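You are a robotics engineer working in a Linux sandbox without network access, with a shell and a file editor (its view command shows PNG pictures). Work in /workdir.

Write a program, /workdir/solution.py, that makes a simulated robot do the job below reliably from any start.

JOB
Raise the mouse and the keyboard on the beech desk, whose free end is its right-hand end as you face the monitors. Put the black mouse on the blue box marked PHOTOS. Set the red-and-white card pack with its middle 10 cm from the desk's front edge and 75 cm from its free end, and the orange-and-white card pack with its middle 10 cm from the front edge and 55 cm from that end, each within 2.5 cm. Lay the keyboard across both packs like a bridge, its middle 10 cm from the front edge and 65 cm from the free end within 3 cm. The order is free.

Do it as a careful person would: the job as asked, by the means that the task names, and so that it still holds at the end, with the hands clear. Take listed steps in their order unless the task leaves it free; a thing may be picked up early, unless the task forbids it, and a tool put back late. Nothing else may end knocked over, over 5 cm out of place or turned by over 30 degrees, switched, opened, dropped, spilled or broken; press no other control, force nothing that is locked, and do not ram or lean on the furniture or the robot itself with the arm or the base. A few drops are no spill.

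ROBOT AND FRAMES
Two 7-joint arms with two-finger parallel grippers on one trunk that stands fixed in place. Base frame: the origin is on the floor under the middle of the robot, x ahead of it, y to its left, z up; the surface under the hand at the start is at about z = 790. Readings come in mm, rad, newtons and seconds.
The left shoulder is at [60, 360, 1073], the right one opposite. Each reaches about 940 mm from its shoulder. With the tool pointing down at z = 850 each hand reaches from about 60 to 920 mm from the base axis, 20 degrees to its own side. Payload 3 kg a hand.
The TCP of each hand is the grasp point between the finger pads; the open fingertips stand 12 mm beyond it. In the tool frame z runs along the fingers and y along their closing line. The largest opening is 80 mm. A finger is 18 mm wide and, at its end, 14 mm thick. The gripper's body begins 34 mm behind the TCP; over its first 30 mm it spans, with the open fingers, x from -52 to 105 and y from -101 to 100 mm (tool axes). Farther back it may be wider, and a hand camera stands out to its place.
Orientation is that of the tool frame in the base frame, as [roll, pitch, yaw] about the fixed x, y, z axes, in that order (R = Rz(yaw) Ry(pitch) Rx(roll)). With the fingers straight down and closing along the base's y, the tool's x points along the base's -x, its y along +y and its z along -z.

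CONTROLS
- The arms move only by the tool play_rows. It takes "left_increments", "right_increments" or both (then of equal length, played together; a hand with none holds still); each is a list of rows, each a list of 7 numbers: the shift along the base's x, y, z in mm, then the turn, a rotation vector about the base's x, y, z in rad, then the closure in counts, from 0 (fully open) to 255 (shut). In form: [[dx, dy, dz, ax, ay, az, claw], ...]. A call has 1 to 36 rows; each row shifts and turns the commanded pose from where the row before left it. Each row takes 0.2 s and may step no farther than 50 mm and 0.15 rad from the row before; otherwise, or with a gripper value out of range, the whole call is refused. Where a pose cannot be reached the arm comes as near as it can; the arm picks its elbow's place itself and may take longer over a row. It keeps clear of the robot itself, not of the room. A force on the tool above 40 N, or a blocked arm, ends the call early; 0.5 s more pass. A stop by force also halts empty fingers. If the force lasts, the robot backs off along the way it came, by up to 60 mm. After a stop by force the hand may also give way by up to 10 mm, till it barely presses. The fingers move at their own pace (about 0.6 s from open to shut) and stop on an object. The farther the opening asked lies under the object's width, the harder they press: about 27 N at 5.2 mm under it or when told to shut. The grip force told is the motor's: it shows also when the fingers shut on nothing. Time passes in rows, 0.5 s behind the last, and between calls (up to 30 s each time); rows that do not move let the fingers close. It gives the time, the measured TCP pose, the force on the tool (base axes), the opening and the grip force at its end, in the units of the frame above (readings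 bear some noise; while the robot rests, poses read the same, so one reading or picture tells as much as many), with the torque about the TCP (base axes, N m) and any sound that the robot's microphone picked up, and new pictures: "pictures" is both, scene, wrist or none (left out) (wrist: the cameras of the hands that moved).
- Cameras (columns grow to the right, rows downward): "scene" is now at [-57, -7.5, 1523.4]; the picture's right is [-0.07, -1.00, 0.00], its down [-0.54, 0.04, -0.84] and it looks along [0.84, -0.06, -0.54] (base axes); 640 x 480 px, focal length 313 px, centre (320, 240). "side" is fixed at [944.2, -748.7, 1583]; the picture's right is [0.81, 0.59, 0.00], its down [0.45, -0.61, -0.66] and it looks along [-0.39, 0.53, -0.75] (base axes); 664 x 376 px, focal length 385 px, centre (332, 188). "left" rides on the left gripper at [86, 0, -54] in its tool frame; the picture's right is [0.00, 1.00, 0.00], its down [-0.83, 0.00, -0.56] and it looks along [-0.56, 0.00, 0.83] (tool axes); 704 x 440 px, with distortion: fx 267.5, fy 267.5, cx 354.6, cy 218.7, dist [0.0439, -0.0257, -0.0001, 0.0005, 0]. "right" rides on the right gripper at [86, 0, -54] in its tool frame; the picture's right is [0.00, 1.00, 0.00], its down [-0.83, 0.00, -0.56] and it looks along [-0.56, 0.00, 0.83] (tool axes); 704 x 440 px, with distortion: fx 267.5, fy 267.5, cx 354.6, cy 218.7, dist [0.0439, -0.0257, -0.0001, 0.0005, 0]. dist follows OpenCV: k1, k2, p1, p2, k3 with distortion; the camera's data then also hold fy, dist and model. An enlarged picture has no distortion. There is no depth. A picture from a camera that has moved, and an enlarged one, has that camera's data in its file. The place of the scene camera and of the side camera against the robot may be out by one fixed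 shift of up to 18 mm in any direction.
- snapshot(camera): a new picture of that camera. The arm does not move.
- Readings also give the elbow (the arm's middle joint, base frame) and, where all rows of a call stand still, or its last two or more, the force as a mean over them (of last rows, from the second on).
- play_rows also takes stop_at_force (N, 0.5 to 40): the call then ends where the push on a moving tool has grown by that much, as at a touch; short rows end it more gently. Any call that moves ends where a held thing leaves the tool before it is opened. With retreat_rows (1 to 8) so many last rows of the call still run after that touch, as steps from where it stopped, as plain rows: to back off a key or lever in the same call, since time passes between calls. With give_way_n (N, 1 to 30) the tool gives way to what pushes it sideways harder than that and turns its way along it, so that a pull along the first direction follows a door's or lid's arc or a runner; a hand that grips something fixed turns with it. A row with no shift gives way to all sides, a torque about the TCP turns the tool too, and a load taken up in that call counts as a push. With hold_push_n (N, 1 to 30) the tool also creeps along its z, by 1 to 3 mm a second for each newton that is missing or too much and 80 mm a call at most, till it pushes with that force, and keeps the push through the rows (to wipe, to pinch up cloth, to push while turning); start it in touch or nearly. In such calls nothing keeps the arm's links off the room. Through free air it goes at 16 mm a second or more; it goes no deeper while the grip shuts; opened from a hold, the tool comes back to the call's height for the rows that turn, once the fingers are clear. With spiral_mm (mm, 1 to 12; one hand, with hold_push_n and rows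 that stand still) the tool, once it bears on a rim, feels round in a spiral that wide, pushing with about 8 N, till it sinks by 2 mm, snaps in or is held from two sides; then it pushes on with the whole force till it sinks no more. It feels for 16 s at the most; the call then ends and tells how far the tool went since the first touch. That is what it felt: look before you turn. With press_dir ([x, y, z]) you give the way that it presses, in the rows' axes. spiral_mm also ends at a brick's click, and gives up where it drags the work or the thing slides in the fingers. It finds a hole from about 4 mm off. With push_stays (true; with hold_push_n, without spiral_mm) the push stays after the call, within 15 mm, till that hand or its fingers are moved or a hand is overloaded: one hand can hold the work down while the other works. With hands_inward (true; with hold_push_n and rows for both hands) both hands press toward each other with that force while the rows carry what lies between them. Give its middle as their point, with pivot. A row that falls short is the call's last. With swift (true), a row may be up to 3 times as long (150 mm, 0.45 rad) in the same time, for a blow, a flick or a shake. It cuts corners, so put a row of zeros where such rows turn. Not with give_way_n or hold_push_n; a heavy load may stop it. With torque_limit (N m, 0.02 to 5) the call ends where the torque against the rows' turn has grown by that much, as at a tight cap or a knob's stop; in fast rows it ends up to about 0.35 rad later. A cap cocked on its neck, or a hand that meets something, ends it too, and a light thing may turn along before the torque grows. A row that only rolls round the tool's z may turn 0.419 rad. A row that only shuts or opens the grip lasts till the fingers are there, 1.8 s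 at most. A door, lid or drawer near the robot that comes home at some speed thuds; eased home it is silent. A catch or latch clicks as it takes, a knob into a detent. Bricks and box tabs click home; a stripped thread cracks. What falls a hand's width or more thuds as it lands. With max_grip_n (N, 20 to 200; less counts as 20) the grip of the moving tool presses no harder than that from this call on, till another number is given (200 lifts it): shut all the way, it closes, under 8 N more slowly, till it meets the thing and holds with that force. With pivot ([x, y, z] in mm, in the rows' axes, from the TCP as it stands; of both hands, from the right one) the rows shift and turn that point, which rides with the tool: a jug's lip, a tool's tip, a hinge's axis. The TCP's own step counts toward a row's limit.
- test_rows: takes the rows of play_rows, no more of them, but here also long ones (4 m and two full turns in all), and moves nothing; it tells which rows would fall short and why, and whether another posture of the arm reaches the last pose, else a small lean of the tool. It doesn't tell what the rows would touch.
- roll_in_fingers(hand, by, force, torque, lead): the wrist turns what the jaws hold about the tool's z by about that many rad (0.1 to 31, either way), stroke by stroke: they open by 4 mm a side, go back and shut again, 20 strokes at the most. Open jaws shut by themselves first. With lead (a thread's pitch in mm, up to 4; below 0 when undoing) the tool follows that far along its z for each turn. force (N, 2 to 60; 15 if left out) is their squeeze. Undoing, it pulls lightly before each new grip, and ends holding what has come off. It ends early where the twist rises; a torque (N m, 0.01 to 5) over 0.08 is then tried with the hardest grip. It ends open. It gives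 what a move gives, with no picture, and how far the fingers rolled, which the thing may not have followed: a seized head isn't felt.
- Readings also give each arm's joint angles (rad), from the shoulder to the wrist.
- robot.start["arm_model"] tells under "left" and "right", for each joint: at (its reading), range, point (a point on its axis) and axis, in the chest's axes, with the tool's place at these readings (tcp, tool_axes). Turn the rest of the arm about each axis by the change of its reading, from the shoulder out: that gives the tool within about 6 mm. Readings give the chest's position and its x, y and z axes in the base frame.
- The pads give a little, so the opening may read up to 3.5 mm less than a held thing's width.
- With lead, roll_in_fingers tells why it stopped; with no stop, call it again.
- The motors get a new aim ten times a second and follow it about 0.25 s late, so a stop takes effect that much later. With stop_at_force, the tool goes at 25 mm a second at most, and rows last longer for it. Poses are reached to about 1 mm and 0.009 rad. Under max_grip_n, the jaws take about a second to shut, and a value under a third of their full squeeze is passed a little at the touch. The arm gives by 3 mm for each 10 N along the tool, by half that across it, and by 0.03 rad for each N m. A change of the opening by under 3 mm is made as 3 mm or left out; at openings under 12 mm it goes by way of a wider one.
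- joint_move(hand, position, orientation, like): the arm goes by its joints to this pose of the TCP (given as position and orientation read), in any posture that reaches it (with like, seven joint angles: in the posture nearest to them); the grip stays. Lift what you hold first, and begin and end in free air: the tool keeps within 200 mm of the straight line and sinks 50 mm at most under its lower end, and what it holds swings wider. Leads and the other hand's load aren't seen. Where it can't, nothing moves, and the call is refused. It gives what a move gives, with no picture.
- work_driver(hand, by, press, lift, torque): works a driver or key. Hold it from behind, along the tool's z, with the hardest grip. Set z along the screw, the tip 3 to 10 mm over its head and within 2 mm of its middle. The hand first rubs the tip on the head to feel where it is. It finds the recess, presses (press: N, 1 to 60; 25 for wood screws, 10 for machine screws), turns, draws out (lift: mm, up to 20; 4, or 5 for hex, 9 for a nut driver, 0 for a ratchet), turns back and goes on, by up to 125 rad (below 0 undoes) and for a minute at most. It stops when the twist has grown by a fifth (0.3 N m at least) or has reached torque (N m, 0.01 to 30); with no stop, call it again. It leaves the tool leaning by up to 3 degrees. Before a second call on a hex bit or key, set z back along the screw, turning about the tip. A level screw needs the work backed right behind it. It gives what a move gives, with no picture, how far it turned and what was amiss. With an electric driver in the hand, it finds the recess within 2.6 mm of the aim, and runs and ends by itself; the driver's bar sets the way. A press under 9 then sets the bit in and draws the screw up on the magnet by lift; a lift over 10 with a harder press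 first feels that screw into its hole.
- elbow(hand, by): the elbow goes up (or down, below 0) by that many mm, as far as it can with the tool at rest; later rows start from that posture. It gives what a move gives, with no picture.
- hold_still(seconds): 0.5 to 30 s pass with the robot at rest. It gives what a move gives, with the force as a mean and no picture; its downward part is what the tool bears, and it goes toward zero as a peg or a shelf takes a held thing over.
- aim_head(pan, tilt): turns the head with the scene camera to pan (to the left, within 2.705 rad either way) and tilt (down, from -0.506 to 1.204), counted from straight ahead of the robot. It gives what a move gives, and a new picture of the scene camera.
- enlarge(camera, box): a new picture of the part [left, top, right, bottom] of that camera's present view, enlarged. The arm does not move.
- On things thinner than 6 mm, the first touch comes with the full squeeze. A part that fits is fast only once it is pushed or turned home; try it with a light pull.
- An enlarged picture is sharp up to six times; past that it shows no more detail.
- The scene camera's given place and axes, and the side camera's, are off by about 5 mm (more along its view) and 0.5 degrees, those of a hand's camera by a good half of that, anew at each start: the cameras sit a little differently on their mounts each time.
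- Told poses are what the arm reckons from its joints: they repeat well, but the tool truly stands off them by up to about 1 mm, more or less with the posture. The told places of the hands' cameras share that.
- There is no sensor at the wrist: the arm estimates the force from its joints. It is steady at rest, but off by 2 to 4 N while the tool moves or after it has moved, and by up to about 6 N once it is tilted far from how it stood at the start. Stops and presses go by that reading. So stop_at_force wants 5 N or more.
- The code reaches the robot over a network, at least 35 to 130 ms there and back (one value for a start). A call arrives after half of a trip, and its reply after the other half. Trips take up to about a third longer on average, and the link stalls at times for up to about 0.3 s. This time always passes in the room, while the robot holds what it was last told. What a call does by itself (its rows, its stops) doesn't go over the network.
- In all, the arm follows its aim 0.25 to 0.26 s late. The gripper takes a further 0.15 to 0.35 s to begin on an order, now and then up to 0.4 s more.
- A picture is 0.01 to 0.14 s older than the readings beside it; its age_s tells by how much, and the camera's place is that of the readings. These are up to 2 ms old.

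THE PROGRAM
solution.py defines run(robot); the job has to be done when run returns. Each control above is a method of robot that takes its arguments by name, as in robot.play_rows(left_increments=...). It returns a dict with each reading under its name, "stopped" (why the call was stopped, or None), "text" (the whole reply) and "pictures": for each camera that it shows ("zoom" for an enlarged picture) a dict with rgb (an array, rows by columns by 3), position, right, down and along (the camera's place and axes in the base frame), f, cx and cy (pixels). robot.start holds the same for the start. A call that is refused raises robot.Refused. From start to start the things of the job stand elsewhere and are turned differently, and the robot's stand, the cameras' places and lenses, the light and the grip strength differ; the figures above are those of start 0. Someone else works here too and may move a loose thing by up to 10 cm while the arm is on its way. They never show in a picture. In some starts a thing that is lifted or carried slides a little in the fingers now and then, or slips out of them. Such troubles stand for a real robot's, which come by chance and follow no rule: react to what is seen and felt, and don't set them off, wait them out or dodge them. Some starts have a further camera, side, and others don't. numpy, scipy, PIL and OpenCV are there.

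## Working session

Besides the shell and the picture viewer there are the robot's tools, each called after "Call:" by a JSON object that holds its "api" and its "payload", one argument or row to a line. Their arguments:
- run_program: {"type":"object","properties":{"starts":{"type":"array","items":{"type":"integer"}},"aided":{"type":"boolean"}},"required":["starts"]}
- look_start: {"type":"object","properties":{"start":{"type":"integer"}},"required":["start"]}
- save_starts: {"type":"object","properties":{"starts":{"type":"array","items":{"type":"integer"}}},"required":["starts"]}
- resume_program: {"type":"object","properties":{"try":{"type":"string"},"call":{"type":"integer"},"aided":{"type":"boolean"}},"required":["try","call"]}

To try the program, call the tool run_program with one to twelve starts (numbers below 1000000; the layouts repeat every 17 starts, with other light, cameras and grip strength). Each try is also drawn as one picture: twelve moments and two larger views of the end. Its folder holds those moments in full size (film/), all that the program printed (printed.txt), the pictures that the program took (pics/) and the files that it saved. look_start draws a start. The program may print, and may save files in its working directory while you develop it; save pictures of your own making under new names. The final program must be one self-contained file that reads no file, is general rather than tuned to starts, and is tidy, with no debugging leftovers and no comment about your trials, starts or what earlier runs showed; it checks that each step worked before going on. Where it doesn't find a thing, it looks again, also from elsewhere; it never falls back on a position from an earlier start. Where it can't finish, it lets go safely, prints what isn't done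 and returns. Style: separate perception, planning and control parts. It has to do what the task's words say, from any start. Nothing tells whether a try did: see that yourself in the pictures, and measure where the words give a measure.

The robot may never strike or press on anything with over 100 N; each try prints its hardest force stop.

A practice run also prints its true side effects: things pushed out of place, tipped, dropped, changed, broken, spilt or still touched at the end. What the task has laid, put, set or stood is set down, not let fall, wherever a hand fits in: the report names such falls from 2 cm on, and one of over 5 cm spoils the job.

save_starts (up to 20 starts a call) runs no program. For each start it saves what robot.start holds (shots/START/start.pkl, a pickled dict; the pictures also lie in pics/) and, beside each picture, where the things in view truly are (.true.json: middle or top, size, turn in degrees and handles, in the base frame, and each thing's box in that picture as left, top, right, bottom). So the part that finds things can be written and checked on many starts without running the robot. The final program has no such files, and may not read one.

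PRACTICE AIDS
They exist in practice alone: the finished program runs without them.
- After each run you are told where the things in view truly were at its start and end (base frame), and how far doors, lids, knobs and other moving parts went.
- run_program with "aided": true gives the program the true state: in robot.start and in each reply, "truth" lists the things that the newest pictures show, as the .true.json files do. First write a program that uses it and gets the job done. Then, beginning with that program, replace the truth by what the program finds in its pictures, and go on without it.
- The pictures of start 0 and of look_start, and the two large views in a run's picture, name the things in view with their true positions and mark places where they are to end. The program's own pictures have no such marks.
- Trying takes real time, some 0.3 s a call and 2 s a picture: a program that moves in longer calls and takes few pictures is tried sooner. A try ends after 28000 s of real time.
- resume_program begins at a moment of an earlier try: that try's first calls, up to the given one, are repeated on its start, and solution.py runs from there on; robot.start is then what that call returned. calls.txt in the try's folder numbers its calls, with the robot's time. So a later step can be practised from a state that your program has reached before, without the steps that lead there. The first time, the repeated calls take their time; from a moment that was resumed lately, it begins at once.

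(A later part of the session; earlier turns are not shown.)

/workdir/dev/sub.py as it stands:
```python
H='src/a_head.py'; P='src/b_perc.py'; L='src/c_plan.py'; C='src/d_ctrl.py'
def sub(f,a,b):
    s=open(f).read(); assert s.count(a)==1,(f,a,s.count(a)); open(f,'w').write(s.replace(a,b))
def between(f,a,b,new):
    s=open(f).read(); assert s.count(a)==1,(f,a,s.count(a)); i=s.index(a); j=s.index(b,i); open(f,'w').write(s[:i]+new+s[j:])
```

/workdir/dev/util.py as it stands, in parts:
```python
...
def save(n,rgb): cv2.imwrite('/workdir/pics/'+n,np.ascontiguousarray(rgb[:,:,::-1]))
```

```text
truly, at the end (base frame, mm): computer mouse middle [610.0, -364.0, 850.0], turned -88.0 degrees; photo box middle [613.0, -362.0, 810.0], turned -178.0 degrees; flash card pack middle [610.0, 87.0, 801.0], turned 0.0 degrees; beech desk top [860.0, 170.0, 790.0], turned -90.0 degrees; flash card pack middle [608.0, -113.0, 801.0], turned 0.0 degrees; keyboard middle [609.0, -12.0, 823.0], turned -91.0 degrees; keyboard key y middle [593.0, 162.0, 839.0], slid to -0.0 (shut 0.0, open 2.0); keyboard key a middle [616.0, 168.0, 839.0], slid to -0.0 (shut 0.0, open 2.0); keyboard key q middle [638.0, 175.0, 839.0], slid to -0.0 (shut 0.0, open 2.0); keyboard key x middle [593.0, 142.0, 839.0], slid to -0.0 (shut 0.0, open 2.0); keyboard key s middle [615.0, 149.0, 839.0], slid to -0.0 (shut 0.0, open 2.0); keyboard key w middle [638.0, 156.0, 839.0], slid to -0.0 (shut 0.0, open 2.0); keyboard key one middle [661.0, 182.0, 839.0], slid to -0.0 (shut 0.0, open 2.0); keyboard key d middle [615.0, 130.0, 839.0], slid to -0.0 (shut 0.0, open 2.0); keyboard key c middle [593.0, 123.0, 839.0], slid to -0.0 (shut 0.0, open 2.0); keyboard key two middle [661.0, 163.0, 839.0], slid to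 -0.0 (shut 0.0, open 2.0)
truly, parts that move: keyboard minus key slides from 0 (shut) to 2 (open) mm: -0 at the start, -0 to -0 on the way, -0 at the end; keyboard key y slides from 0 (shut) to 2 (open) mm: -0 at the start, -0 to -0 on the way, -0 at the end; keyboard key x slides from 0 (shut) to 2 (open) mm: -0 at the start, -0 to -0 on the way, -0 at the end; keyboard key c slides from 0 (shut) to 2 (open) mm: -0 at the start, -0 to -0 on the way, -0 at the end; keyboard key a slides from 0 (shut) to 2 (open) mm: -0 at the start, -0 to -0 on the way, -0 at the end; keyboard space key slides from 0 (shut) to 2 (open) mm: -0 at the start, -0 to -0 on the way, -0 at the end; keyboard key s slides from 0 (shut) to 2 (open) mm: -0 at the start, -0 to -0 on the way, -0 at the end; keyboard right key slides from 0 (shut) to 2 (open) mm: -0 at the start, -0 to -0 on the way, -0 at the end
Done: the mouse and the keyboard are raised.

start 121: the program ran to its end; ended at 114 s after 45 calls; force stops 0; side effects: none; picture: runs/013_start121/film.png
truly, at the start (base frame, mm): computer mouse middle [880.0, -285.0, 810.0], turned -100.0 degrees; photo box middle [647.0, -450.0, 810.0], turned -92.0 degrees; flash card pack middle [680.0, 304.0, 801.0], turned 0.0 degrees; beech desk top [910.0, 170.0, 790.0], turned -90.0 degrees; flash card pack middle [655.0, -241.0, 801.0], turned 0.0 degrees; keyboard middle [820.0, -10.0, 803.0], turned -90.0 degrees; keyboard key y middle [803.0, 164.0, 817.0], slid to -0.0 (shut 0.0, open 2.0); keyboard key x middle [803.0, 145.0, 818.0], slid to -0.0 (shut 0.0, open 2.0); keyboard space key middle [777.0, 80.0, 818.0], slid to -0.0 (shut 0.0, open 2.0); keyboard key c middle [803.0, 125.0, 818.0],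 slid to -0.0 (shut 0.0, open 2.0); keyboard key v middle [803.0, 106.0, 818.0], slid to -0.0 (shut 0.0, open 2.0); keyboard key a middle [825.0, 171.0, 817.0], slid to -0.0 (shut 0.0, open 2.0); keyboard key s middle [825.0, 152.0, 817.0], slid to -0.0 (shut 0.0, open 2.0); keyboard key b middle [803.0, 86.0, 818.0], slid to -0.0 (shut 0.0, open 2.0); keyboard key d middle [825.0, 132.0, 818.0], slid to -0.0 (shut 0.0, open 2.0); keyboard minus key middle [786.0, -185.0, 820.0], slid to -0.0 (shut 0.0, open 2.0)
truly, at the end (base frame, mm): computer mouse middle [646.0, -453.0, 850.0], turned -1.0 degrees; photo box middle [647.0, -450.0, 810.0], turned -92.0 degrees; flash card pack middle [661.0, 94.0, 801.0], turned 0.0 degrees; beech desk top [910.0, 170.0, 790.0], turned -90.0 degrees; flash card pack middle [660.0, -111.0, 801.0], turned 0.0 degrees; keyboard middle [659.0, -11.0, 823.0], turned -90.0 degrees; keyboard key y middle [640.0, 163.0, 839.0], slid to -0.0 (shut 0.0, open 2.0); keyboard key a middle [662.0, 170.0, 839.0], slid to -0.0 (shut 0.0, open 2.0); keyboard key q middle [685.0, 177.0, 839.0], slid to -0.0 (shut 0.0, open 2.0); keyboard key s middle [662.0, 150.0, 839.0], slid to -0.0 (shut 0.0, open 2.0); keyboard key x middle [640.0, 143.0, 839.0], slid to -0.0 (shut 0.0, open 2.0); keyboard key w middle [685.0, 157.0, 839.0], slid to -0.0 (shut 0.0, open 2.0); keyboard key one middle [707.0, 184.0, 839.0], slid to -0.0 (shut 0.0, open 2.0); keyboard key d middle [663.0, 131.0, 839.0], slid to -0.0 (shut 0.0, open 2.0); keyboard key two middle [707.0, 165.0, 839.0], slid to -0.0 (shut 0.0, open 2.0); keyboard key c middle [640.0, 124.0, 839.0], slid to -0.0 (shut 0.0, open 2.0)
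truly, parts that move: keyboard key y slides from 0 (shut) to 2 (open) mm: -0 at the start, -0 to -0 on the way, -0 at the end; keyboard key x slides from 0 (shut) to 2 (open) mm: -0 at the start, -0 to -0 on the way, -0 at the end; keyboard space key slides from 0 (shut) to 2 (open) mm: -0 at the start, -0 to -0 on the way, -0 at the end; keyboard key c slides from 0 (shut) to 2 (open) mm: -0 at the start, -0 to -0 on the way, -0 at the end; keyboard key v slides from 0 (shut) to 2 (open) mm: -0 at the start, -0 to -0 on the way, -0 at the end; keyboard key a slides from 0 (shut) to 2 (open) mm: -0 at the start, -0 to -0 on the way, -0 at the end; keyboard key s slides from 0 (shut) to 2 (open) mm: -0 at the start, -0 to -0 on the way, -0 at the end; keyboard key b slides from 0 (shut) to 2 (open) mm: -0 at the start, -0 to -0 on the way, -0 at the end
Done: the mouse and the keyboard are raised.

start 122: the program ran to its end; ended at 133 s after 56 calls; force stops 0; side effects: none; picture: runs/013_start122/film.png
truly, at the start (base frame, mm): computer mouse middle [830.0, -185.0, 810.0], turned -100.0 degrees; photo box middle [654.0, -344.0, 810.0], turned -49.0 degrees; flash card pack middle [620.0, 390.0, 801.0], turned 0.0 degrees; beech desk top [860.0, 270.0, 790.0], turned -90.0 degrees; flash card pack middle [635.0, -158.0, 801.0], turned 0.0 degrees; keyboard middle [770.0, 90.0, 803.0], turned -90.0 degrees; keyboard minus key middle [736.0, -85.0, 820.0], slid to -0.0 (shut 0.0, open 2.0); keyboard right key middle [764.0, -85.0, 820.0], slid to -0.0 (shut 0.0, open 2.0); keyboard plus key middle [736.0, -45.0, 820.0], slid to -0.0 (shut 0.0, open 2.0); keyboard left key middle [764.0, -45.0, 820.0], slid to -0.0 (shut 0.0, open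 2.0); keyboard down key middle [792.0, -85.0, 820.0], slid to -0.0 (shut 0.0, open 2.0); audio lead middle [776.0, -251.0, 792.0]; keyboard up key middle [792.0, -45.0, 820.0], slid to -0.0 (shut 0.0, open 2.0); keyboard end key middle [820.0, -85.0, 820.0], slid to -0.0 (shut 0.0, open 2.0); keyboard space key middle [727.0, 180.0, 818.0], slid to -0.0 (shut 0.0, open 2.0); keyboard home key middle [820.0, -45.0, 820.0], slid to -0.0 (shut 0.0, open 2.0)
truly, at the end (base frame, mm): computer mouse middle [650.0, -342.0, 850.0], turned -140.0 degrees; photo box middle [654.0, -344.0, 810.0], turned -49.0 degrees; flash card pack middle [609.0, 193.0, 801.0], turned 0.0 degrees; beech desk top [860.0, 270.0, 790.0], turned -90.0 degrees; flash card pack middle [609.0, -11.0, 801.0], turned 0.0 degrees; keyboard middle [606.0, 90.0, 823.0], turned -90.0 degrees; keyboard key y middle [590.0, 264.0, 839.0], slid to -0.0 (shut 0.0, open 2.0); keyboard key a middle [612.0, 271.0, 839.0], slid to -0.0 (shut 0.0, open 2.0); keyboard key q middle [635.0, 277.0, 839.0], slid to -0.0 (shut 0.0, open 2.0); keyboard key s middle [612.0, 251.0, 839.0], slid to -0.0 (shut 0.0, open 2.0); keyboard key x middle [590.0, 244.0, 839.0], slid to -0.0 (shut 0.0, open 2.0); keyboard key w middle [635.0, 258.0, 839.0], slid to -0.0 (shut 0.0, open 2.0); keyboard key one middle [657.0, 284.0, 839.0], slid to -0.0 (shut 0.0, open 2.0); keyboard key d middle [612.0, 232.0, 839.0], slid to -0.0 (shut 0.0, open 2.0); keyboard key two middle [657.0, 265.0, 839.0], slid to -0.0 (shut 0.0, open 2.0); keyboard key c middle [590.0, 225.0, 839.0], slid to -0.0 (shut 0.0, open 2.0)
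truly, parts that move: keyboard minus key slides from 0 (shut) to 2 (open) mm: -0 at the start, -0 to -0 on the way, -0 at the end; keyboard right key slides from 0 (shut) to 2 (open) mm: -0 at the start, -0 to -0 on the way, -0 at the end; keyboard plus key slides from 0 (shut) to 2 (open) mm: -0 at the start, -0 to -0 on the way, -0 at the end; keyboard left key slides from 0 (shut) to 2 (open) mm: -0 at the start, -0 to -0 on the way, -0 at the end; keyboard down key slides from 0 (shut) to 2 (open) mm: -0 at the start, -0 to -0 on the way, -0 at the end; keyboard up key slides from 0 (shut) to 2 (open) mm: -0 at the start, -0 to -0 on the way, -0 at the end; keyboard end key slides from 0 (shut) to 2 (open) mm: -0 at the start, -0 to -0 on the way, -0 at the end; keyboard space key slides from 0 (shut) to 2 (open) mm: -0 at the start, -0 to -0 on the way, -0 at the end
Done: the mouse and the keyboard are raised.

start 123: the program ran to its end; ended at 119 s after 46 calls; force stops 0; side effects: none; picture: runs/013_start123/film.png
truly, at the start (base frame, mm): computer mouse middle [830.0, -285.0, 810.0], turned -100.0 degrees; photo box middle [653.0, -572.0, 810.0], turned -87.0 degrees; flash card pack middle [629.0, 309.0, 801.0], turned 0.0 degrees; beech desk top [860.0, 170.0, 790.0], turned -90.0 degrees; flash card pack middle [616.0, -274.0, 801.0], turned 0.0 degrees; keyboard middle [770.0, -10.0, 803.0], turned -90.0 degrees; keyboard minus key middle [736.0, -185.0, 820.0], slid to -0.0 (shut 0.0, open 2.0); keyboard right key middle [764.0, -185.0, 820.0], slid to -0.0 (shut 0.0, open 2.0); keyboard plus key middle [736.0, -145.0, 820.0], slid to -0.0 (shut 0.0, open 2.0); audio lead middle [776.0, -351.0, 792.0]; keyboard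 down key middle [792.0, -185.0, 820.0], slid to -0.0 (shut 0.0, open 2.0); keyboard left key middle [764.0, -145.0, 820.0], slid to -0.0 (shut 0.0, open 2.0); keyboard up key middle [792.0, -145.0, 820.0], slid to -0.0 (shut 0.0, open 2.0); keyboard end key middle [820.0, -185.0, 820.0], slid to -0.0 (shut 0.0, open 2.0); keyboard home key middle [820.0, -145.0, 820.0], slid to -0.0 (shut 0.0, open 2.0); keyboard space key middle [727.0, 80.0, 818.0], slid to -0.0 (shut 0.0, open 2.0)
truly, at the end (base frame, mm): computer mouse middle [650.0, -574.0, 850.0], turned 3.0 degrees; photo box middle [653.0, -572.0, 810.0], turned -87.0 degrees; flash card pack middle [607.0, 87.0, 801.0], turned 0.0 degrees; beech desk top [860.0, 170.0, 790.0], turned -90.0 degrees; flash card pack middle [606.0, -110.0, 801.0], turned 0.0 degrees; keyboard middle [606.0, -11.0, 823.0], turned -90.0 degrees; keyboard key y middle [588.0, 163.0, 839.0], slid to -0.0 (shut 0.0, open 2.0); keyboard key a middle [611.0, 170.0, 839.0], slid to -0.0 (shut 0.0, open 2.0); keyboard key q middle [633.0, 177.0, 839.0], slid to -0.0 (shut 0.0, open 2.0); keyboard key x middle [588.0, 144.0, 839.0], slid to -0.0 (shut 0.0, open 2.0); keyboard key s middle [611.0, 151.0, 839.0], slid to -0.0 (shut 0.0, open 2.0); keyboard key w middle [633.0, 158.0, 839.0], slid to -0.0 (shut 0.0, open 2.0); keyboard key one middle [656.0, 184.0, 839.0], slid to -0.0 (shut 0.0, open 2.0); keyboard key d middle [611.0, 131.0, 839.0], slid to -0.0 (shut 0.0, open 2.0); keyboard key c middle [588.0, 124.0, 839.0], slid to -0.0 (shut 0.0, open 2.0); keyboard key two middle [656.0, 165.0, 839.0], slid to -0.0 (shut 0.0, open 2.0)
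truly, parts that move: keyboard minus key slides from 0 (shut) to 2 (open) mm: -0 at the start, -0 to -0 on the way, -0 at the end; keyboard right key slides from 0 (shut) to 2 (open) mm: -0 at the start, -0 to -0 on the way, -0 at the end; keyboard plus key slides from 0 (shut) to 2 (open) mm: -0 at the start, -0 to -0 on the way, -0 at the end; keyboard down key slides from 0 (shut) to 2 (open) mm: -0 at the start, -0 to -0 on the way, -0 at the end; keyboard left key slides from 0 (shut) to 2 (open) mm: -0 at the start, -0 to -0 on the way, -0 at the end; keyboard up key slides from 0 (shut) to 2 (open) mm: -0 at the start, -0 to -0 on the way, -0 at the end; keyboard end key slides from 0 (shut) to 2 (open) mm: -0 at the start, -0 to -0 on the way, -0 at the end; keyboard home key slides from 0 (shut) to 2 (open) mm: -0 at the start, -0 to -0 on the way, -0 at the end
Done: the mouse and the keyboard are raised.

start 124: the program ran to its end; ended at 135 s after 55 calls; force stops 0; side effects: none; picture: runs/013_start124/film.png
truly, at the start (base frame, mm): computer mouse middle [830.0, -185.0, 810.0], turned -100.0 degrees; photo box middle [562.0, -275.0, 810.0], turned -164.0 degrees; flash card pack middle [608.0, 388.0, 801.0], turned 0.0 degrees; beech desk top [860.0, 270.0, 790.0], turned -90.0 degrees; flash card pack middle [622.0, -140.0, 801.0], turned 0.0 degrees; keyboard middle [770.0, 90.0, 803.0], turned -90.0 degrees; keyboard space key middle [727.0, 180.0, 818.0], slid to -0.0 (shut 0.0, open 2.0); keyboard key x middle [753.0, 245.0, 818.0], slid to -0.0 (shut 0.0, open 2.0); keyboard key c middle [753.0, 225.0, 818.0], slid to -0.0 (shut 0.0, open 2.0); keyboard key y middle [753.0, 264.0, 817.0], slid to -0.0 (shut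 0.0, open 2.0); keyboard key v middle [753.0, 206.0, 818.0], slid to -0.0 (shut 0.0, open 2.0); keyboard key b middle [753.0, 186.0, 818.0], slid to -0.0 (shut 0.0, open 2.0); keyboard key d middle [775.0, 232.0, 818.0], slid to -0.0 (shut 0.0, open 2.0); keyboard key s middle [775.0, 252.0, 817.0], slid to -0.0 (shut 0.0, open 2.0); keyboard key n middle [753.0, 167.0, 818.0], slid to -0.0 (shut 0.0, open 2.0); keyboard key f middle [775.0, 213.0, 818.0], slid to -0.0 (shut 0.0, open 2.0)
truly, at the end (base frame, mm): computer mouse middle [558.0, -278.0, 850.0], turned -74.0 degrees; photo box middle [562.0, -275.0, 810.0], turned -164.0 degrees; flash card pack middle [609.0, 190.0, 801.0], turned 0.0 degrees; beech desk top [860.0, 270.0, 790.0], turned -90.0 degrees; flash card pack middle [610.0, -9.0, 801.0], turned 0.0 degrees; keyboard middle [608.0, 90.0, 823.0], turned -91.0 degrees; keyboard key y middle [593.0, 264.0, 839.0], slid to -0.0 (shut 0.0, open 2.0); keyboard key a middle [615.0, 271.0, 839.0], slid to -0.0 (shut 0.0, open 2.0); keyboard key q middle [638.0, 278.0, 839.0], slid to -0.0 (shut 0.0, open 2.0); keyboard key x middle [592.0, 245.0, 839.0], slid to -0.0 (shut 0.0, open 2.0); keyboard key s middle [615.0, 251.0, 839.0], slid to -0.0 (shut 0.0, open 2.0); keyboard key w middle [638.0, 258.0, 839.0], slid to -0.0 (shut 0.0, open 2.0); keyboard key one middle [660.0, 284.0, 839.0], slid to -0.0 (shut 0.0, open 2.0); keyboard key d middle [615.0, 232.0, 839.0], slid to -0.0 (shut 0.0, open 2.0); keyboard key c middle [592.0, 225.0, 839.0], slid to -0.0 (shut 0.0, open 2.0); keyboard key two middle [660.0, 265.0, 839.0], slid to -0.0 (shut 0.0, open 2.0)
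truly, parts that move: keyboard space key slides from 0 (shut) to 2 (open) mm: -0 at the start, -0 to -0 on the way, -0 at the end; keyboard key x slides from 0 (shut) to 2 (open) mm: -0 at the start, -0 to -0 on the way, -0 at the end; keyboard key c slides from 0 (shut) to 2 (open) mm: -0 at the start, -0 to -0 on the way, -0 at the end; keyboard key y slides from 0 (shut) to 2 (open) mm: -0 at the start, -0 to -0 on the way, -0 at the end; keyboard key v slides from 0 (shut) to 2 (open) mm: -0 at the start, -0 to -0 on the way, -0 at the end; keyboard key b slides from 0 (shut) to 2 (open) mm: -0 at the start, -0 to -0 on the way, -0 at the end; keyboard key d slides from 0 (shut) to 2 (open) mm: -0 at the start, -0 to -0 on the way, -0 at the end; keyboard key s slides from 0 (shut) to 2 (open) mm: -0 at the start, -0 to -0 on the way, -0 at the end
Done: the mouse and the keyboard are raised.

start 125: the program ran to its end; ended at 114 s after 51 calls; force stops 0; side effects: none; picture: runs/013_start125/film.png
truly, at the start (base frame, mm): computer mouse middle [830.0, -185.0, 810.0], turned -100.0 degrees; photo box middle [632.0, -397.0, 810.0], turned -111.0 degrees; flash card pack middle [620.0, 390.0, 801.0], turned 0.0 degrees; beech desk top [860.0, 270.0, 790.0], turned -90.0 degrees; flash card pack middle [585.0, -152.0, 801.0], turned 0.0 degrees; keyboard middle [770.0, 90.0, 803.0], turned -90.0 degrees; keyboard space key middle [727.0, 180.0, 818.0], slid to -0.0 (shut 0.0, open 2.0); keyboard key b middle [753.0, 186.0, 818.0], slid to -0.0 (shut 0.0, open 2.0); keyboard key v middle [753.0, 206.0, 818.0], slid to -0.0 (shut 0.0, open 2.0); keyboard key n middle [753.0, 167.0, 818.0], slid to -0.0 (shut 0.0, open 2.0);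 keyboard key c middle [753.0, 225.0, 818.0], slid to -0.0 (shut 0.0, open 2.0); keyboard key m middle [753.0, 147.0, 818.0], slid to -0.0 (shut 0.0, open 2.0); keyboard key x middle [753.0, 245.0, 818.0], slid to -0.0 (shut 0.0, open 2.0); keyboard key y middle [753.0, 264.0, 817.0], slid to -0.0 (shut 0.0, open 2.0); keyboard key g middle [775.0, 193.0, 818.0], slid to -0.0 (shut 0.0, open 2.0); keyboard key f middle [775.0, 213.0, 818.0], slid to -0.0 (shut 0.0, open 2.0)
truly, at the end (base frame, mm): computer mouse middle [632.0, -403.0, 850.0], turned -22.0 degrees; photo box middle [632.0, -397.0, 810.0], turned -111.0 degrees; flash card pack middle [612.0, 192.0, 801.0], turned 0.0 degrees; beech desk top [860.0, 270.0, 790.0], turned -90.0 degrees; flash card pack middle [611.0, -13.0, 801.0], turned 0.0 degrees; keyboard middle [610.0, 89.0, 823.0], turned -90.0 degrees; keyboard key y middle [594.0, 263.0, 839.0], slid to -0.0 (shut 0.0, open 2.0); keyboard key a middle [616.0, 270.0, 839.0], slid to -0.0 (shut 0.0, open 2.0); keyboard key q middle [639.0, 277.0, 839.0], slid to -0.0 (shut 0.0, open 2.0); keyboard key x middle [594.0, 244.0, 839.0], slid to -0.0 (shut 0.0, open 2.0); keyboard key s middle [616.0, 251.0, 839.0], slid to -0.0 (shut 0.0, open 2.0); keyboard key w middle [639.0, 258.0, 839.0], slid to -0.0 (shut 0.0, open 2.0); keyboard key one middle [661.0, 284.0, 839.0], slid to -0.0 (shut 0.0, open 2.0); keyboard key d middle [616.0, 231.0, 839.0], slid to -0.0 (shut 0.0, open 2.0); keyboard key c middle [593.0, 224.0, 839.0], slid to -0.0 (shut 0.0, open 2.0); keyboard key two middle [661.0, 264.0, 839.0], slid to -0.0 (shut 0.0, open 2.0)
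truly, parts that move: keyboard space key slides from 0 (shut) to 2 (open) mm: -0 at the start, -0 to -0 on the way, -0 at the end; keyboard key b slides from 0 (shut) to 2 (open) mm: -0 at the start, -0 to -0 on the way, -0 at the end; keyboard key v slides from 0 (shut) to 2 (open) mm: -0 at the start, -0 to -0 on the way, -0 at the end; keyboard key n slides from 0 (shut) to 2 (open) mm: -0 at the start, -0 to -0 on the way, -0 at the end; keyboard key c slides from 0 (shut) to 2 (open) mm: -0 at the start, -0 to -0 on the way, -0 at the end; keyboard key m slides from 0 (shut) to 2 (open) mm: -0 at the start, -0 to -0 on the way, -0 at the end; keyboard key x slides from 0 (shut) to 2 (open) mm: -0 at the start, -0 to -0 on the way, -0 at the end; keyboard key y slides from 0 (shut) to 2 (open) mm: -0 at the start, -0 to -0 on the way, -0 at the end
Done: the mouse and the keyboard are raised.

start 126: the program ran to its end; ended at 125 s after 51 calls; force stops 0; side effects: none; picture: runs/013_start126/film.png
truly, at the start (base frame, mm): computer mouse middle [880.0, -285.0, 810.0], turned -100.0 degrees; photo box middle [612.0, -432.0, 810.0], turned 90.0 degrees; flash card pack middle [656.0, 292.0, 801.0], turned 0.0 degrees; beech desk top [910.0, 170.0, 790.0], turned -90.0 degrees; flash card pack middle [634.0, -256.0, 801.0], turned 0.0 degrees; keyboard middle [820.0, -10.0, 803.0], turned -90.0 degrees; keyboard space key middle [777.0, 80.0, 818.0], slid to -0.0 (shut 0.0, open 2.0); keyboard key c middle [803.0, 125.0, 818.0], slid to -0.0 (shut 0.0, open 2.0); keyboard key x middle [803.0, 145.0, 818.0], slid to -0.0 (shut 0.0, open 2.0); keyboard key v middle [803.0, 106.0, 818.0], slid to -0.0 (shut 0.0, open 2.0); keyboard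 key y middle [803.0, 164.0, 817.0], slid to -0.0 (shut 0.0, open 2.0); keyboard key b middle [803.0, 86.0, 818.0], slid to -0.0 (shut 0.0, open 2.0); keyboard key n middle [803.0, 67.0, 818.0], slid to -0.0 (shut 0.0, open 2.0); keyboard key d middle [825.0, 132.0, 818.0], slid to -0.0 (shut 0.0, open 2.0); keyboard key f middle [825.0, 113.0, 818.0], slid to -0.0 (shut 0.0, open 2.0); keyboard key s middle [825.0, 152.0, 817.0], slid to -0.0 (shut 0.0, open 2.0)
truly, at the end (base frame, mm): computer mouse middle [608.0, -429.0, 850.0], turned 1.0 degrees; photo box middle [612.0, -432.0, 810.0], turned 90.0 degrees; flash card pack middle [656.0, 83.0, 801.0], turned -1.0 degrees; beech desk top [910.0, 170.0, 790.0], turned -90.0 degrees; flash card pack middle [655.0, -115.0, 801.0], turned 0.0 degrees; keyboard middle [657.0, -17.0, 823.0], turned -90.0 degrees; keyboard key y middle [640.0, 157.0, 839.0], slid to -0.0 (shut 0.0, open 2.0); keyboard key a middle [663.0, 164.0, 839.0], slid to -0.0 (shut 0.0, open 2.0); keyboard key q middle [685.0, 171.0, 839.0], slid to -0.0 (shut 0.0, open 2.0); keyboard key x middle [640.0, 138.0, 839.0], slid to -0.0 (shut 0.0, open 2.0); keyboard key s middle [663.0, 145.0, 839.0], slid to -0.0 (shut 0.0, open 2.0); keyboard key w middle [685.0, 152.0, 839.0], slid to -0.0 (shut 0.0, open 2.0); keyboard key one middle [708.0, 178.0, 839.0], slid to -0.0 (shut 0.0, open 2.0); keyboard key d middle [663.0, 125.0, 839.0], slid to -0.0 (shut 0.0, open 2.0); keyboard key c middle [640.0, 118.0, 839.0], slid to -0.0 (shut 0.0, open 2.0); keyboard key two middle [708.0, 159.0, 839.0], slid to -0.0 (shut 0.0, open 2.0)
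truly, parts that move: keyboard space key slides from 0 (shut) to 2 (open) mm: -0 at the start, -0 to -0 on the way, -0 at the end; keyboard key c slides from 0 (shut) to 2 (open) mm: -0 at the start, -0 to -0 on the way, -0 at the end; keyboard key x slides from 0 (shut) to 2 (open) mm: -0 at the start, -0 to -0 on the way, -0 at the end; keyboard key v slides from 0 (shut) to 2 (open) mm: -0 at the start, -0 to -0 on the way, -0 at the end; keyboard key y slides from 0 (shut) to 2 (open) mm: -0 at the start, -0 to -0 on the way, -0 at the end; keyboard key b slides from 0 (shut) to 2 (open) mm: -0 at the start, -0 to -0 on the way, -0 at the end; keyboard key n slides from 0 (shut) to 2 (open) mm: -0 at the start, -0 to -0 on the way, -0 at the end; keyboard key d slides from 0 (shut) to 2 (open) mm: -0 at the start, -0 to -0 on the way, -0 at the end
Done: the mouse and the keyboard are raised.

start 127: the program ran to its end; ended at 112 s after 45 calls; force stops 0; side effects: none; picture: runs/013_start127/film.png
truly, at the start (base frame, mm): computer mouse middle [830.0, -285.0, 810.0], turned -100.0 degrees; photo box middle [652.0, -428.0, 810.0], turned -104.0 degrees; flash card pack middle [610.0, 309.0, 801.0], turned 0.0 degrees; beech desk top [860.0, 170.0, 790.0], turned -90.0 degrees; flash card pack middle [639.0, -247.0, 801.0], turned 0.0 degrees; keyboard middle [770.0, -10.0, 803.0], turned -90.0 degrees; keyboard space key middle [727.0, 80.0, 818.0], slid to -0.0 (shut 0.0, open 2.0); keyboard key b middle [753.0, 86.0, 818.0], slid to -0.0 (shut 0.0, open 2.0); keyboard key v middle [753.0, 106.0, 818.0], slid to -0.0 (shut 0.0, open 2.0); keyboard key n middle [753.0, 67.0, 818.0], slid to -0.0 (shut 0.0, open 2.0); keyboard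 key c middle [753.0, 125.0, 818.0], slid to -0.0 (shut 0.0, open 2.0); keyboard key m middle [753.0, 47.0, 818.0], slid to -0.0 (shut 0.0, open 2.0); keyboard key x middle [753.0, 145.0, 818.0], slid to -0.0 (shut 0.0, open 2.0); keyboard key y middle [753.0, 164.0, 817.0], slid to -0.0 (shut 0.0, open 2.0); keyboard key g middle [775.0, 93.0, 818.0], slid to -0.0 (shut 0.0, open 2.0); keyboard key h middle [775.0, 74.0, 818.0], slid to -0.0 (shut 0.0, open 2.0)
truly, at the end (base frame, mm): computer mouse middle [654.0, -436.0, 850.0], turned -8.0 degrees; photo box middle [652.0, -428.0, 810.0], turned -104.0 degrees; flash card pack middle [609.0, 86.0, 801.0], turned 0.0 degrees; beech desk top [860.0, 170.0, 790.0], turned -90.0 degrees; flash card pack middle [610.0, -118.0, 801.0], turned 0.0 degrees; keyboard middle [609.0, -12.0, 823.0], turned -91.0 degrees; keyboard key y middle [595.0, 162.0, 839.0], slid to -0.0 (shut 0.0, open 2.0); keyboard key a middle [618.0, 169.0, 839.0], slid to -0.0 (shut 0.0, open 2.0); keyboard key q middle [640.0, 175.0, 839.0], slid to -0.0 (shut 0.0, open 2.0); keyboard key x middle [595.0, 143.0, 839.0], slid to -0.0 (shut 0.0, open 2.0); keyboard key s middle [617.0, 149.0, 839.0], slid to -0.0 (shut 0.0, open 2.0); keyboard key w middle [640.0, 156.0, 839.0], slid to -0.0 (shut 0.0, open 2.0); keyboard key one middle [663.0, 182.0, 839.0], slid to -0.0 (shut 0.0, open 2.0); keyboard key c middle [594.0, 123.0, 839.0], slid to -0.0 (shut 0.0, open 2.0); keyboard key d middle [617.0, 130.0, 839.0], slid to -0.0 (shut 0.0, open 2.0); keyboard key two middle [663.0, 162.0, 839.0], slid to -0.0 (shut 0.0, open 2.0)
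truly, parts that move: keyboard space key slides from 0 (shut) to 2 (open) mm: -0 at the start, -0 to -0 on the way, -0 at the end; keyboard key b slides from 0 (shut) to 2 (open) mm: -0 at the start, -0 to -0 on the way, -0 at the end; keyboard key v slides from 0 (shut) to 2 (open) mm: -0 at the start, -0 to -0 on the way, -0 at the end; keyboard key n slides from 0 (shut) to 2 (open) mm: -0 at the start, -0 to -0 on the way, -0 at the end; keyboard key c slides from 0 (shut) to 2 (open) mm: -0 at the start, -0 to -0 on the way, -0 at the end; keyboard key m slides from 0 (shut) to 2 (open) mm: -0 at the start, -0 to -0 on the way, -0 at the end; keyboard key x slides from 0 (shut) to 2 (open) mm: -0 at the start, -0 to -0 on the way, -0 at the end; keyboard key y slides from 0 (shut) to 2 (open) mm: -0 at the start, -0 to -0 on the way, -0 at the end
Done: the mouse and the keyboard are raised.

start 128: the program ran to its end; ended at 126 s after 52 calls; force stops 0; side effects: none; picture: runs/013_start128/film.png
truly, at the start (base frame, mm): computer mouse middle [830.0, -285.0, 810.0], turned -100.0 degrees; photo box middle [683.0, -592.0, 810.0], turned -81.0 degrees; flash card pack middle [621.0, 273.0, 801.0], turned 0.0 degrees; beech desk top [860.0, 170.0, 790.0], turned -90.0 degrees; flash card pack middle [608.0, -243.0, 801.0], turned 0.0 degrees; keyboard middle [785.0, -9.0, 803.0], turned -90.0 degrees; keyboard minus key middle [751.0, -184.0, 820.0], slid to -0.0 (shut 0.0, open 2.0); keyboard space key middle [742.0, 81.0, 818.0], slid to -0.0 (shut 0.0, open 2.0); keyboard plus key middle [751.0, -144.0, 820.0], slid to -0.0 (shut 0.0, open 2.0); keyboard right key middle [779.0, -184.0, 820.0], slid to -0.0 (shut 0.0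, open 2.0); audio lead middle [776.0, -351.0, 792.0]; keyboard key c middle [767.0, 126.0, 818.0], slid to -0.0 (shut 0.0, open 2.0); keyboard key x middle [767.0, 146.0, 817.0], slid to -0.0 (shut 0.0, open 2.0); keyboard key v middle [767.0, 107.0, 818.0], slid to -0.0 (shut 0.0, open 2.0); keyboard key y middle [767.0, 165.0, 817.0], slid to -0.0 (shut 0.0, open 2.0); keyboard key b middle [767.0, 87.0, 818.0], slid to -0.0 (shut 0.0, open 2.0)
truly, at the end (base frame, mm): computer mouse middle [682.0, -601.0, 850.0], turned 11.0 degrees; photo box middle [683.0, -592.0, 810.0], turned -81.0 degrees; flash card pack middle [606.0, 87.0, 801.0], turned 0.0 degrees; beech desk top [860.0, 170.0, 790.0], turned -90.0 degrees; flash card pack middle [604.0, -112.0, 801.0], turned 0.0 degrees; keyboard middle [605.0, -13.0, 823.0], turned -90.0 degrees; keyboard key y middle [587.0, 161.0, 839.0], slid to -0.0 (shut 0.0, open 2.0); keyboard key a middle [610.0, 168.0, 839.0], slid to -0.0 (shut 0.0, open 2.0); keyboard key q middle [632.0, 175.0, 839.0], slid to -0.0 (shut 0.0, open 2.0); keyboard key x middle [587.0, 142.0, 839.0], slid to -0.0 (shut 0.0, open 2.0); keyboard key s middle [610.0, 149.0, 839.0], slid to -0.0 (shut 0.0, open 2.0); keyboard key w middle [632.0, 156.0, 839.0], slid to -0.0 (shut 0.0, open 2.0); keyboard key one middle [655.0, 182.0, 839.0], slid to -0.0 (shut 0.0, open 2.0); keyboard key d middle [610.0, 129.0, 839.0], slid to -0.0 (shut 0.0, open 2.0); keyboard key c middle [587.0, 122.0, 839.0], slid to -0.0 (shut 0.0, open 2.0); keyboard key two middle [655.0, 163.0, 839.0], slid to -0.0 (shut 0.0, open 2.0)
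truly, parts that move: keyboard minus key slides from 0 (shut) to 2 (open) mm: -0 at the start, -0 to -0 on the way, -0 at the end; keyboard space key slides from 0 (shut) to 2 (open) mm: -0 at the start, -0 to -0 on the way, -0 at the end; keyboard plus key slides from 0 (shut) to 2 (open) mm: -0 at the start, -0 to -0 on the way, -0 at the end; keyboard right key slides from 0 (shut) to 2 (open) mm: -0 at the start, -0 to -0 on the way, -0 at the end; keyboard key c slides from 0 (shut) to 2 (open) mm: -0 at the start, -0 to -0 on the way, -0 at the end; keyboard key x slides from 0 (shut) to 2 (open) mm: -0 at the start, -0 to -0 on the way, -0 at the end; keyboard key v slides from 0 (shut) to 2 (open) mm: -0 at the start, -0 to -0 on the way, -0 at the end; keyboard key y slides from 0 (shut) to 2 (open) mm: -0 at the start, -0 to -0 on the way, -0 at the end
Done: the mouse and the keyboard are raised.
```

```bash
cd /workdir/dev
cat > ev.sh <<'E'
#!/bin/bash
# events of a batch: setbacks, sounds, moves of things not held
for d in /workdir/runs/$1_start*; do echo "== $(basename $d)"; grep -n "!!" $d/log.txt | cut -c1-150; done
E
chmod +x ev.sh; ./ev.sh 013; for s in 119 122 125 126 128; do echo "=== $s"; grep -v "^ test\|loneness\|clamp_room\|fit_outline\|find_things\|find_desk\|camera_shift\|open_steps\|grip_ch" /workdir/runs/013_start$s/log.txt | grep -B1 "moved" | grep -v "^--" | cut -c1-150 | head -24; done
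```

```text
== 013_start117
== 013_start118
== 013_start119
== 013_start120
== 013_start121
== 013_start122
== 013_start123
== 013_start124
== 013_start125
== 013_start126
== 013_start127
== 013_start128
=== 119
#9 play_rows t=19.0 r n10 [662.4 -61.3 816.7] w64 F[-1.0, -0.5, 0.0] [] 
   moved orange [650.0, -210.0, 801.0] 0.0 -> [662.0, -63.0, 813.0] 0.0 tilt 0
#10 play_rows t=20.7 r n5 [662.9 -61.  804.8] w64 F[-0.8, -0.3, 0.8] ['stop_at_force'] stopped in row 5 (right hand): the force on the tool changed by
   moved orange [662.0, -63.0, 813.0] 0.0 -> [662.0, -63.0, 801.0] 0.0 tilt 0
#16 play_rows t=35.4 l n3 [651.7 329.1 850.1] w80 F[3.5, -1.2, 0.7] ['pictures'] 
   moved red [651.0, 331.0, 801.0] 0.0 -> [694.0, 351.0, 801.0] 2.0 tilt 0
#17 play_rows t=36.8 l n4 [652.  330.1 914.3] w80 F[1.1, -1.1, -2.1] [] 
   moved red [694.0, 351.0, 801.0] 2.0 -> [724.0, 365.0, 801.0] 0.0 tilt 0
#25 play_rows t=49.3 l n19 [662.4 139.  816.6] w64 F[1.8, -1.4, 0.1] [] 
   moved red [724.0, 365.0, 801.0] 0.0 -> [662.0, 140.0, 812.0] 0.0 tilt 0
#26 play_rows t=51.0 l n5 [662.4 139.9 805.5] w64 F[1.7, 0.1, 0.8] ['stop_at_force'] stopped in row 5 (left hand): the force on the tool changed by as
   moved red [662.0, 140.0, 812.0] 0.0 -> [662.0, 140.0, 801.0] 0.0 tilt 0
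#35 play_rows t=75.9 r n33 [ 653.9 -511.8  861.2] w65 F[-0.7, 0.1, 1.1] ['pictures'] 
   moved mouse [858.0, -234.0, 810.0] 87.0 -> [657.0, -518.0, 858.0] -155.0 tilt 0
#36 play_rows t=77.5 r n4 [ 654.  -511.8  853.4] w65 F[-1.0, -0.5, 3.3] ['stop_at_force'] stopped in row 4 (right hand): the force on the tool changed
   moved mouse [657.0, -518.0, 858.0] -155.0 -> [657.0, -518.0, 850.0] -155.0 tilt 0
#45 play_rows t=105.5 l n12 [818.8 271.4 840. ] w0 F[0.05, 25.26, -6.05] r n12 [ 825.6 -188.7  841. ] w0 F[0.0, -26.12, -4.59] ['hands_inward'] 
   moved keyboard [821.0, 41.0, 803.0] -90.0 -> [820.0, 41.0, 835.0] -90.0 tilt 0
#46 play_rows t=108.5 l n12 [734.3 270.2 840.5] w0 F[0.92, 26.12, -2.48] r n12 [ 741.4 -189.8  840.5] w0 F[0.6, -26.59, -4.18] ['hands_inward'] 
   moved keyboard [820.0, 41.0, 835.0] -90.0 -> [736.0, 40.0, 835.0] -90.0 tilt 0
#47 play_rows t=111.2 l n11 [661.1 269.8 840.3] w0 F[4.62, 25.61, -5.18] r n11 [ 660.6 -190.5  841.7] w0 F[-1.34, -27.22, -3.46] ['hands_inward'] 
   moved keyboard [736.0, 40.0, 835.0] -90.0 -> [659.0, 40.0, 836.0] -91.0 tilt 1
#48 play_rows t=113.8 l n10 [662.2 269.7 828.4] w0 F[0.08, 26.19, 4.67] r n10 [ 660.2 -190.6  826.9] w0 F[-2.73, -26.73, 1.87] ['hands_inward'] 
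   moved keyboard [659.0, 40.0, 836.0] -91.0 -> [659.0, 40.0, 823.0] -91.0 tilt 0
=== 122
#9 play_rows t=20.1 r n10 [607.8 -11.  817.1] w64 F[-1.7, -0.8, 2.9] [] 
   moved orange [636.0, -158.0, 801.0] 0.0 -> [608.0, -29.0, 801.0] 0.0 tilt 0
#20 play_rows t=42.3 r n2 [608.8 -11.4 816.3] w64 F[-0.7, -0.8, 0.1] [] 
   moved orange [608.0, -29.0, 801.0] 0.0 -> [609.0, -11.0, 812.0] 0.0 tilt 0
#21 play_rows t=44.0 r n5 [609.  -10.9 805. ] w64 F[-1.0, 1.0, 0.4] ['stop_at_force'] stopped in row 5 (right hand): the force on the tool changed by 
   moved orange [609.0, -11.0, 812.0] 0.0 -> [609.0, -11.0, 801.0] 0.0 tilt 0
#30 play_rows t=65.4 l n12 [609.4 188.6 816.4] w64 F[0.7, 0.6, -0.2] [] 
   moved red [621.0, 390.0, 801.0] 0.0 -> [610.0, 193.0, 812.0] 0.0 tilt 0
#31 play_rows t=67.0 l n5 [608.7 188.7 805.3] w64 F[1.3, 0.1, 1.7] ['stop_at_force'] stopped in row 5 (left hand): the force on the tool changed by as
   moved red [610.0, 193.0, 812.0] 0.0 -> [609.0, 193.0, 801.0] 0.0 tilt 0
#40 play_rows t=90.3 r n22 [ 652.5 -344.2  861. ] w65 F[-1.0, 0.3, -0.8] ['pictures'] 
   moved mouse [830.0, -186.0, 810.0] -100.0 -> [650.0, -342.0, 858.0] -140.0 tilt 0
#41 play_rows t=92.1 r n4 [ 652.5 -344.   852.4] w65 F[-0.5, 1.5, -0.2] ['stop_at_force'] stopped in row 4 (right hand): the force on the tool changed
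   moved mouse [650.0, -342.0, 858.0] -140.0 -> [650.0, -342.0, 850.0] -140.0 tilt 0
#50 play_rows t=118.5 l n12 [771.4 318.  840.5] w0 F[0.9, 25.75, -4.52] r n12 [ 771.7 -140.5  838.9] w0 F[-0.83, -26.99, -5.78] ['hands_inward'] 
   moved keyboard [772.0, 90.0, 803.0] -90.0 -> [772.0, 89.0, 834.0] -90.0 tilt 0
#51 play_rows t=121.5 l n12 [685.9 317.5 841.2] w0 F[1.71, 26.83, -4.21] r n12 [ 685.2 -140.9  838.9] w0 F[-1.6, -25.79, -5.26] ['hands_inward'] 
   moved keyboard [772.0, 89.0, 834.0] -90.0 -> [686.0, 89.0, 835.0] -90.0 tilt 0
#52 play_rows t=124.3 l n11 [608.8 317.9 841.3] w0 F[1.15, 26.64, -3.68] r n11 [ 605.6 -140.9  839.3] w0 F[-1.42, -25.15, -4.63] ['hands_inward'] 
   moved keyboard [686.0, 89.0, 835.0] -90.0 -> [607.0, 89.0, 835.0] -90.0 tilt 1
#53 play_rows t=126.9 l n10 [608.5 318.1 829. ] w0 F[-1.36, 26.63, 3.7] r n10 [ 605.9 -140.6  826.1] w0 F[-3.41, -25.67, 0.86] ['hands_inward'] 
   moved keyboard [607.0, 89.0, 835.0] -90.0 -> [607.0, 89.0, 823.0] -90.0 tilt 0
=== 125
#6 play_rows t=12.2 r n3 [ 585.5 -151.5  849.6] w80 F[0.2, 1.2, 0.9] ['pictures'] 
   moved orange [585.0, -152.0, 801.0] 0.0 -> [626.0, -117.0, 801.0] -1.0 tilt 0
#15 play_rows t=23.9 r n7 [611.5 -12.  816.7] w64 F[-0.1, 0.5, 1.0] [] 
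   moved orange [627.0, -117.0, 801.0] -1.0 -> [611.0, -14.0, 812.0] 0.0 tilt 0
#16 play_rows t=25.5 r n5 [611.5 -11.2 805.6] w64 F[-0.4, 1.2, 1.3] ['stop_at_force'] stopped in row 5 (right hand): the force on the tool changed by 
   moved orange [611.0, -14.0, 812.0] 0.0 -> [611.0, -13.0, 801.0] 0.0 tilt 0
#25 play_rows t=47.2 l n13 [611.8 188.3 817. ] w64 F[-0.6, 2.4, -1.7] [] 
   moved red [620.0, 390.0, 801.0] 0.0 -> [612.0, 192.0, 813.0] 0.0 tilt 1
#26 play_rows t=48.8 l n5 [611.7 188.5 805.3] w64 F[0.4, -0.7, 0.1] ['stop_at_force'] stopped in row 5 (left hand): the force on the tool changed by a
   moved red [612.0, 192.0, 813.0] 0.0 -> [611.0, 192.0, 801.0] 0.0 tilt 0
#35 play_rows t=72.9 r n28 [ 633.1 -399.3  861. ] w65 F[0.0, -0.2, 0.5] ['pictures'] 
   moved mouse [830.0, -186.0, 810.0] -100.0 -> [632.0, -403.0, 856.0] -22.0 tilt 7
#36 play_rows t=74.5 r n4 [ 633.7 -399.3  854.3] w65 F[-0.4, -1.2, 0.4] ['stop_at_force'] stopped in row 4 (right hand): the force on the tool changed
   moved mouse [632.0, -403.0, 856.0] -22.0 -> [632.0, -403.0, 850.0] -22.0 tilt 0
#45 play_rows t=99.9 l n12 [771.5 318.6 840.7] w0 F[0.15, 26.62, -6.39] r n12 [ 770.9 -140.8  838.7] w0 F[0.57, -25.88, -4.02] ['hands_inward'] 
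   moved keyboard [771.0, 89.0, 803.0] -90.0 -> [770.0, 89.0, 834.0] -90.0 tilt 0
#46 play_rows t=102.8 l n12 [682.1 318.  841.5] w0 F[1.49, 26.56, -5.18] r n12 [ 681.5 -141.7  839.5] w0 F[0.69, -26.12, -3.87] ['hands_inward'] 
   moved keyboard [770.0, 89.0, 834.0] -90.0 -> [681.0, 88.0, 835.0] -90.0 tilt 0
#47 play_rows t=105.6 l n11 [611.9 318.9 842.3] w0 F[1.06, 26.77, -7.03] r n11 [ 611.1 -140.7  839.8] w0 F[-0.34, -24.97, -3.84] ['hands_inward'] 
   moved keyboard [681.0, 88.0, 835.0] -90.0 -> [611.0, 89.0, 836.0] -90.0 tilt 0
#48 play_rows t=108.1 l n10 [613.  319.2 829.2] w0 F[-2.14, 25.8, 3.21] r n10 [ 610.2 -140.6  825.8] w0 F[-0.69, -25.72, 2.89] ['hands_inward'] 
   moved keyboard [611.0, 89.0, 836.0] -90.0 -> [611.0, 89.0, 823.0] -90.0 tilt 0
=== 126
#6 play_rows t=16.6 r n3 [ 634.4 -259.9  850.2] w80 F[1.3, -0.1, 0.8] ['pictures'] 
   moved orange [634.0, -256.0, 801.0] 0.0 -> [667.0, -287.0, 801.0] 2.0 tilt 0
#7 play_rows t=18.0 r n4 [ 634.7 -259.9  914.3] w80 F[1.2, -1.2, -0.7] [] 
   moved orange [667.0, -287.0, 801.0] 2.0 -> [675.0, -294.0, 801.0] 2.0 tilt 0
#15 play_rows t=30.1 r n12 [ 655.8 -116.9  817. ] w64 F[1.5, -1.1, -0.9] [] 
   moved orange [675.0, -294.0, 801.0] 2.0 -> [656.0, -115.0, 812.0] 0.0 tilt 0
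#16 play_rows t=31.8 r n5 [ 656.2 -116.9  805.6] w64 F[0.6, -1.6, 0.4] ['stop_at_force'] stopped in row 5 (right hand): the force on the tool changed 
   moved orange [656.0, -115.0, 812.0] 0.0 -> [656.0, -115.0, 801.0] 0.0 tilt 0
#25 play_rows t=54.1 l n13 [655.7  83.4 816.4] w64 F[0.1, -0.9, -0.6] [] 
   moved red [656.0, 292.0, 801.0] 0.0 -> [655.0, 83.0, 812.0] -1.0 tilt 0
#26 play_rows t=56.0 l n5 [656.3  83.3 805.3] w64 F[1.5, -1.6, -0.2] ['stop_at_force'] stopped in row 5 (left hand): the force on the tool changed by 
   moved red [655.0, 83.0, 812.0] -1.0 -> [656.0, 83.0, 801.0] -1.0 tilt 0
#35 play_rows t=80.8 r n29 [ 607.8 -425.4  861. ] w65 F[3.0, -0.8, -1.9] ['pictures'] 
   moved mouse [880.0, -287.0, 810.0] -100.0 -> [608.0, -429.0, 858.0] 2.0 tilt 0
#36 play_rows t=82.3 r n4 [ 607.7 -425.2  853.2] w65 F[2.3, -2.3, 0.5] ['stop_at_force'] stopped in row 4 (right hand): the force on the tool changed 
   moved mouse [608.0, -429.0, 858.0] 2.0 -> [608.0, -429.0, 850.0] 1.0 tilt 0
#45 play_rows t=110.7 l n12 [820.  219.9 841.6] w0 F[1.27, 24.44, -5.89] r n12 [ 817.6 -241.   840.7] w0 F[1.92, -26.46, -4.75] ['hands_inward'] 
   moved keyboard [821.0, -10.0, 803.0] -90.0 -> [821.0, -10.0, 835.0] -90.0 tilt 1
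#46 play_rows t=113.8 l n12 [733.3 216.9 841.4] w0 F[2.56, 25.18, -5.65] r n12 [ 731.4 -243.8  840.7] w0 F[2.46, -26.57, -5.23] ['hands_inward'] 
   moved keyboard [821.0, -10.0, 835.0] -90.0 -> [735.0, -13.0, 835.0] -90.0 tilt 1
#47 play_rows t=116.6 l n11 [656.  214.2 842.3] w0 F[1.91, 25.53, -5.82] r n11 [ 654.3 -246.4  840.5] w0 F[1.48, -28.13, -5.5] ['hands_inward'] 
   moved keyboard [735.0, -13.0, 835.0] -90.0 -> [658.0, -16.0, 835.0] -90.0 tilt 1
#48 play_rows t=119.2 l n10 [656.8 213.8 830.6] w0 F[-2.6, 24.8, 7.56] r n10 [ 653.5 -246.8  826. ] w0 F[-0.12, -27.34, 1.42] ['hands_inward'] 
   moved keyboard [658.0, -16.0, 835.0] -90.0 -> [658.0, -17.0, 823.0] -90.0 tilt 0
=== 128
#7 play_rows t=17.9 r n3 [ 608.1 -245.6  849.8] w80 F[0.2, 0.2, -1.2] ['pictures'] 
   moved orange [608.0, -243.0, 801.0] 0.0 -> [559.0, -273.0, 801.0] 1.0 tilt 0
#8 play_rows t=19.4 r n4 [ 607.3 -245.6  914.6] w80 F[0.6, 0.0, -1.0] [] 
   moved orange [559.0, -273.0, 801.0] 1.0 -> [549.0, -278.0, 801.0] 1.0 tilt 0
#16 play_rows t=30.5 r n11 [ 603.7 -113.2  816.1] w64 F[1.0, 0.1, -0.4] [] 
   moved orange [548.0, -278.0, 801.0] 1.0 -> [604.0, -112.0, 812.0] 0.0 tilt 0
#17 play_rows t=32.2 r n5 [ 604.1 -113.   805.7] w64 F[1.8, -0.1, 1.1] ['stop_at_force'] stopped in row 5 (right hand): the force on the tool changed 
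   moved orange [604.0, -112.0, 812.0] 0.0 -> [604.0, -112.0, 801.0] 0.0 tilt 0
#26 play_rows t=54.9 l n12 [605.6  86.6 817.2] w64 F[-2.4, 2.0, -0.3] [] 
   moved red [621.0, 273.0, 801.0] 0.0 -> [606.0, 87.0, 813.0] -1.0 tilt 0
#27 play_rows t=56.6 l n5 [605.8  86.6 804.9] w64 F[-1.3, -0.5, 0.7] ['stop_at_force'] stopped in row 5 (left hand): the force on the tool changed by 
   moved red [606.0, 87.0, 813.0] -1.0 -> [606.0, 87.0, 801.0] 0.0 tilt 0
#36 play_rows t=81.7 r n33 [ 681.2 -597.3  861. ] w65 F[1.2, 1.1, -1.6] ['pictures'] 
   moved mouse [830.0, -286.0, 810.0] -100.0 -> [682.0, -601.0, 855.0] 11.0 tilt 5
#37 play_rows t=83.3 r n4 [ 681.7 -596.7  855.4] w65 F[0.7, 1.1, -1.9] ['stop_at_force'] stopped in row 4 (right hand): the force on the tool changed 
   moved mouse [682.0, -601.0, 855.0] 11.0 -> [682.0, -600.0, 850.0] 11.0 tilt 0
#46 play_rows t=111.6 l n12 [785.6 221.5 839. ] w0 F[-0.76, 25.65, -7.17] r n12 [ 783.1 -238.5  840.5] w0 F[-0.3, -25.39, -6.46] ['hands_inward'] 
   moved keyboard [786.0, -9.0, 803.0] -90.0 -> [785.0, -8.0, 835.0] -90.0 tilt 1
#47 play_rows t=114.6 l n12 [695.1 218.9 839.3] w0 F[0.37, 27.1, -5.73] r n12 [ 692.4 -241.2  840.5] w0 F[0.49, -26.66, -5.64] ['hands_inward'] 
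   moved keyboard [785.0, -8.0, 835.0] -90.0 -> [695.0, -11.0, 835.0] -90.0 tilt 1
#48 play_rows t=117.7 l n12 [604.7 217.1 839.4] w0 F[0.38, 27.65, -6.04] r n12 [ 603.2 -242.9  841. ] w0 F[0.82, -25.69, -5.53] ['hands_inward'] 
   moved keyboard [695.0, -11.0, 835.0] -90.0 -> [605.0, -13.0, 835.0] -90.0 tilt 1
#49 play_rows t=120.3 l n10 [605.8 217.5 828.2] w0 F[-3.68, 26.08, 3.37] r n10 [ 603.7 -242.9  826.1] w0 F[-0.74, -25.2, -3.47] ['hands_inward'] 
   moved keyboard [605.0, -13.0, 835.0] -90.0 -> [606.0, -13.0, 823.0] -90.0 tilt 0
```

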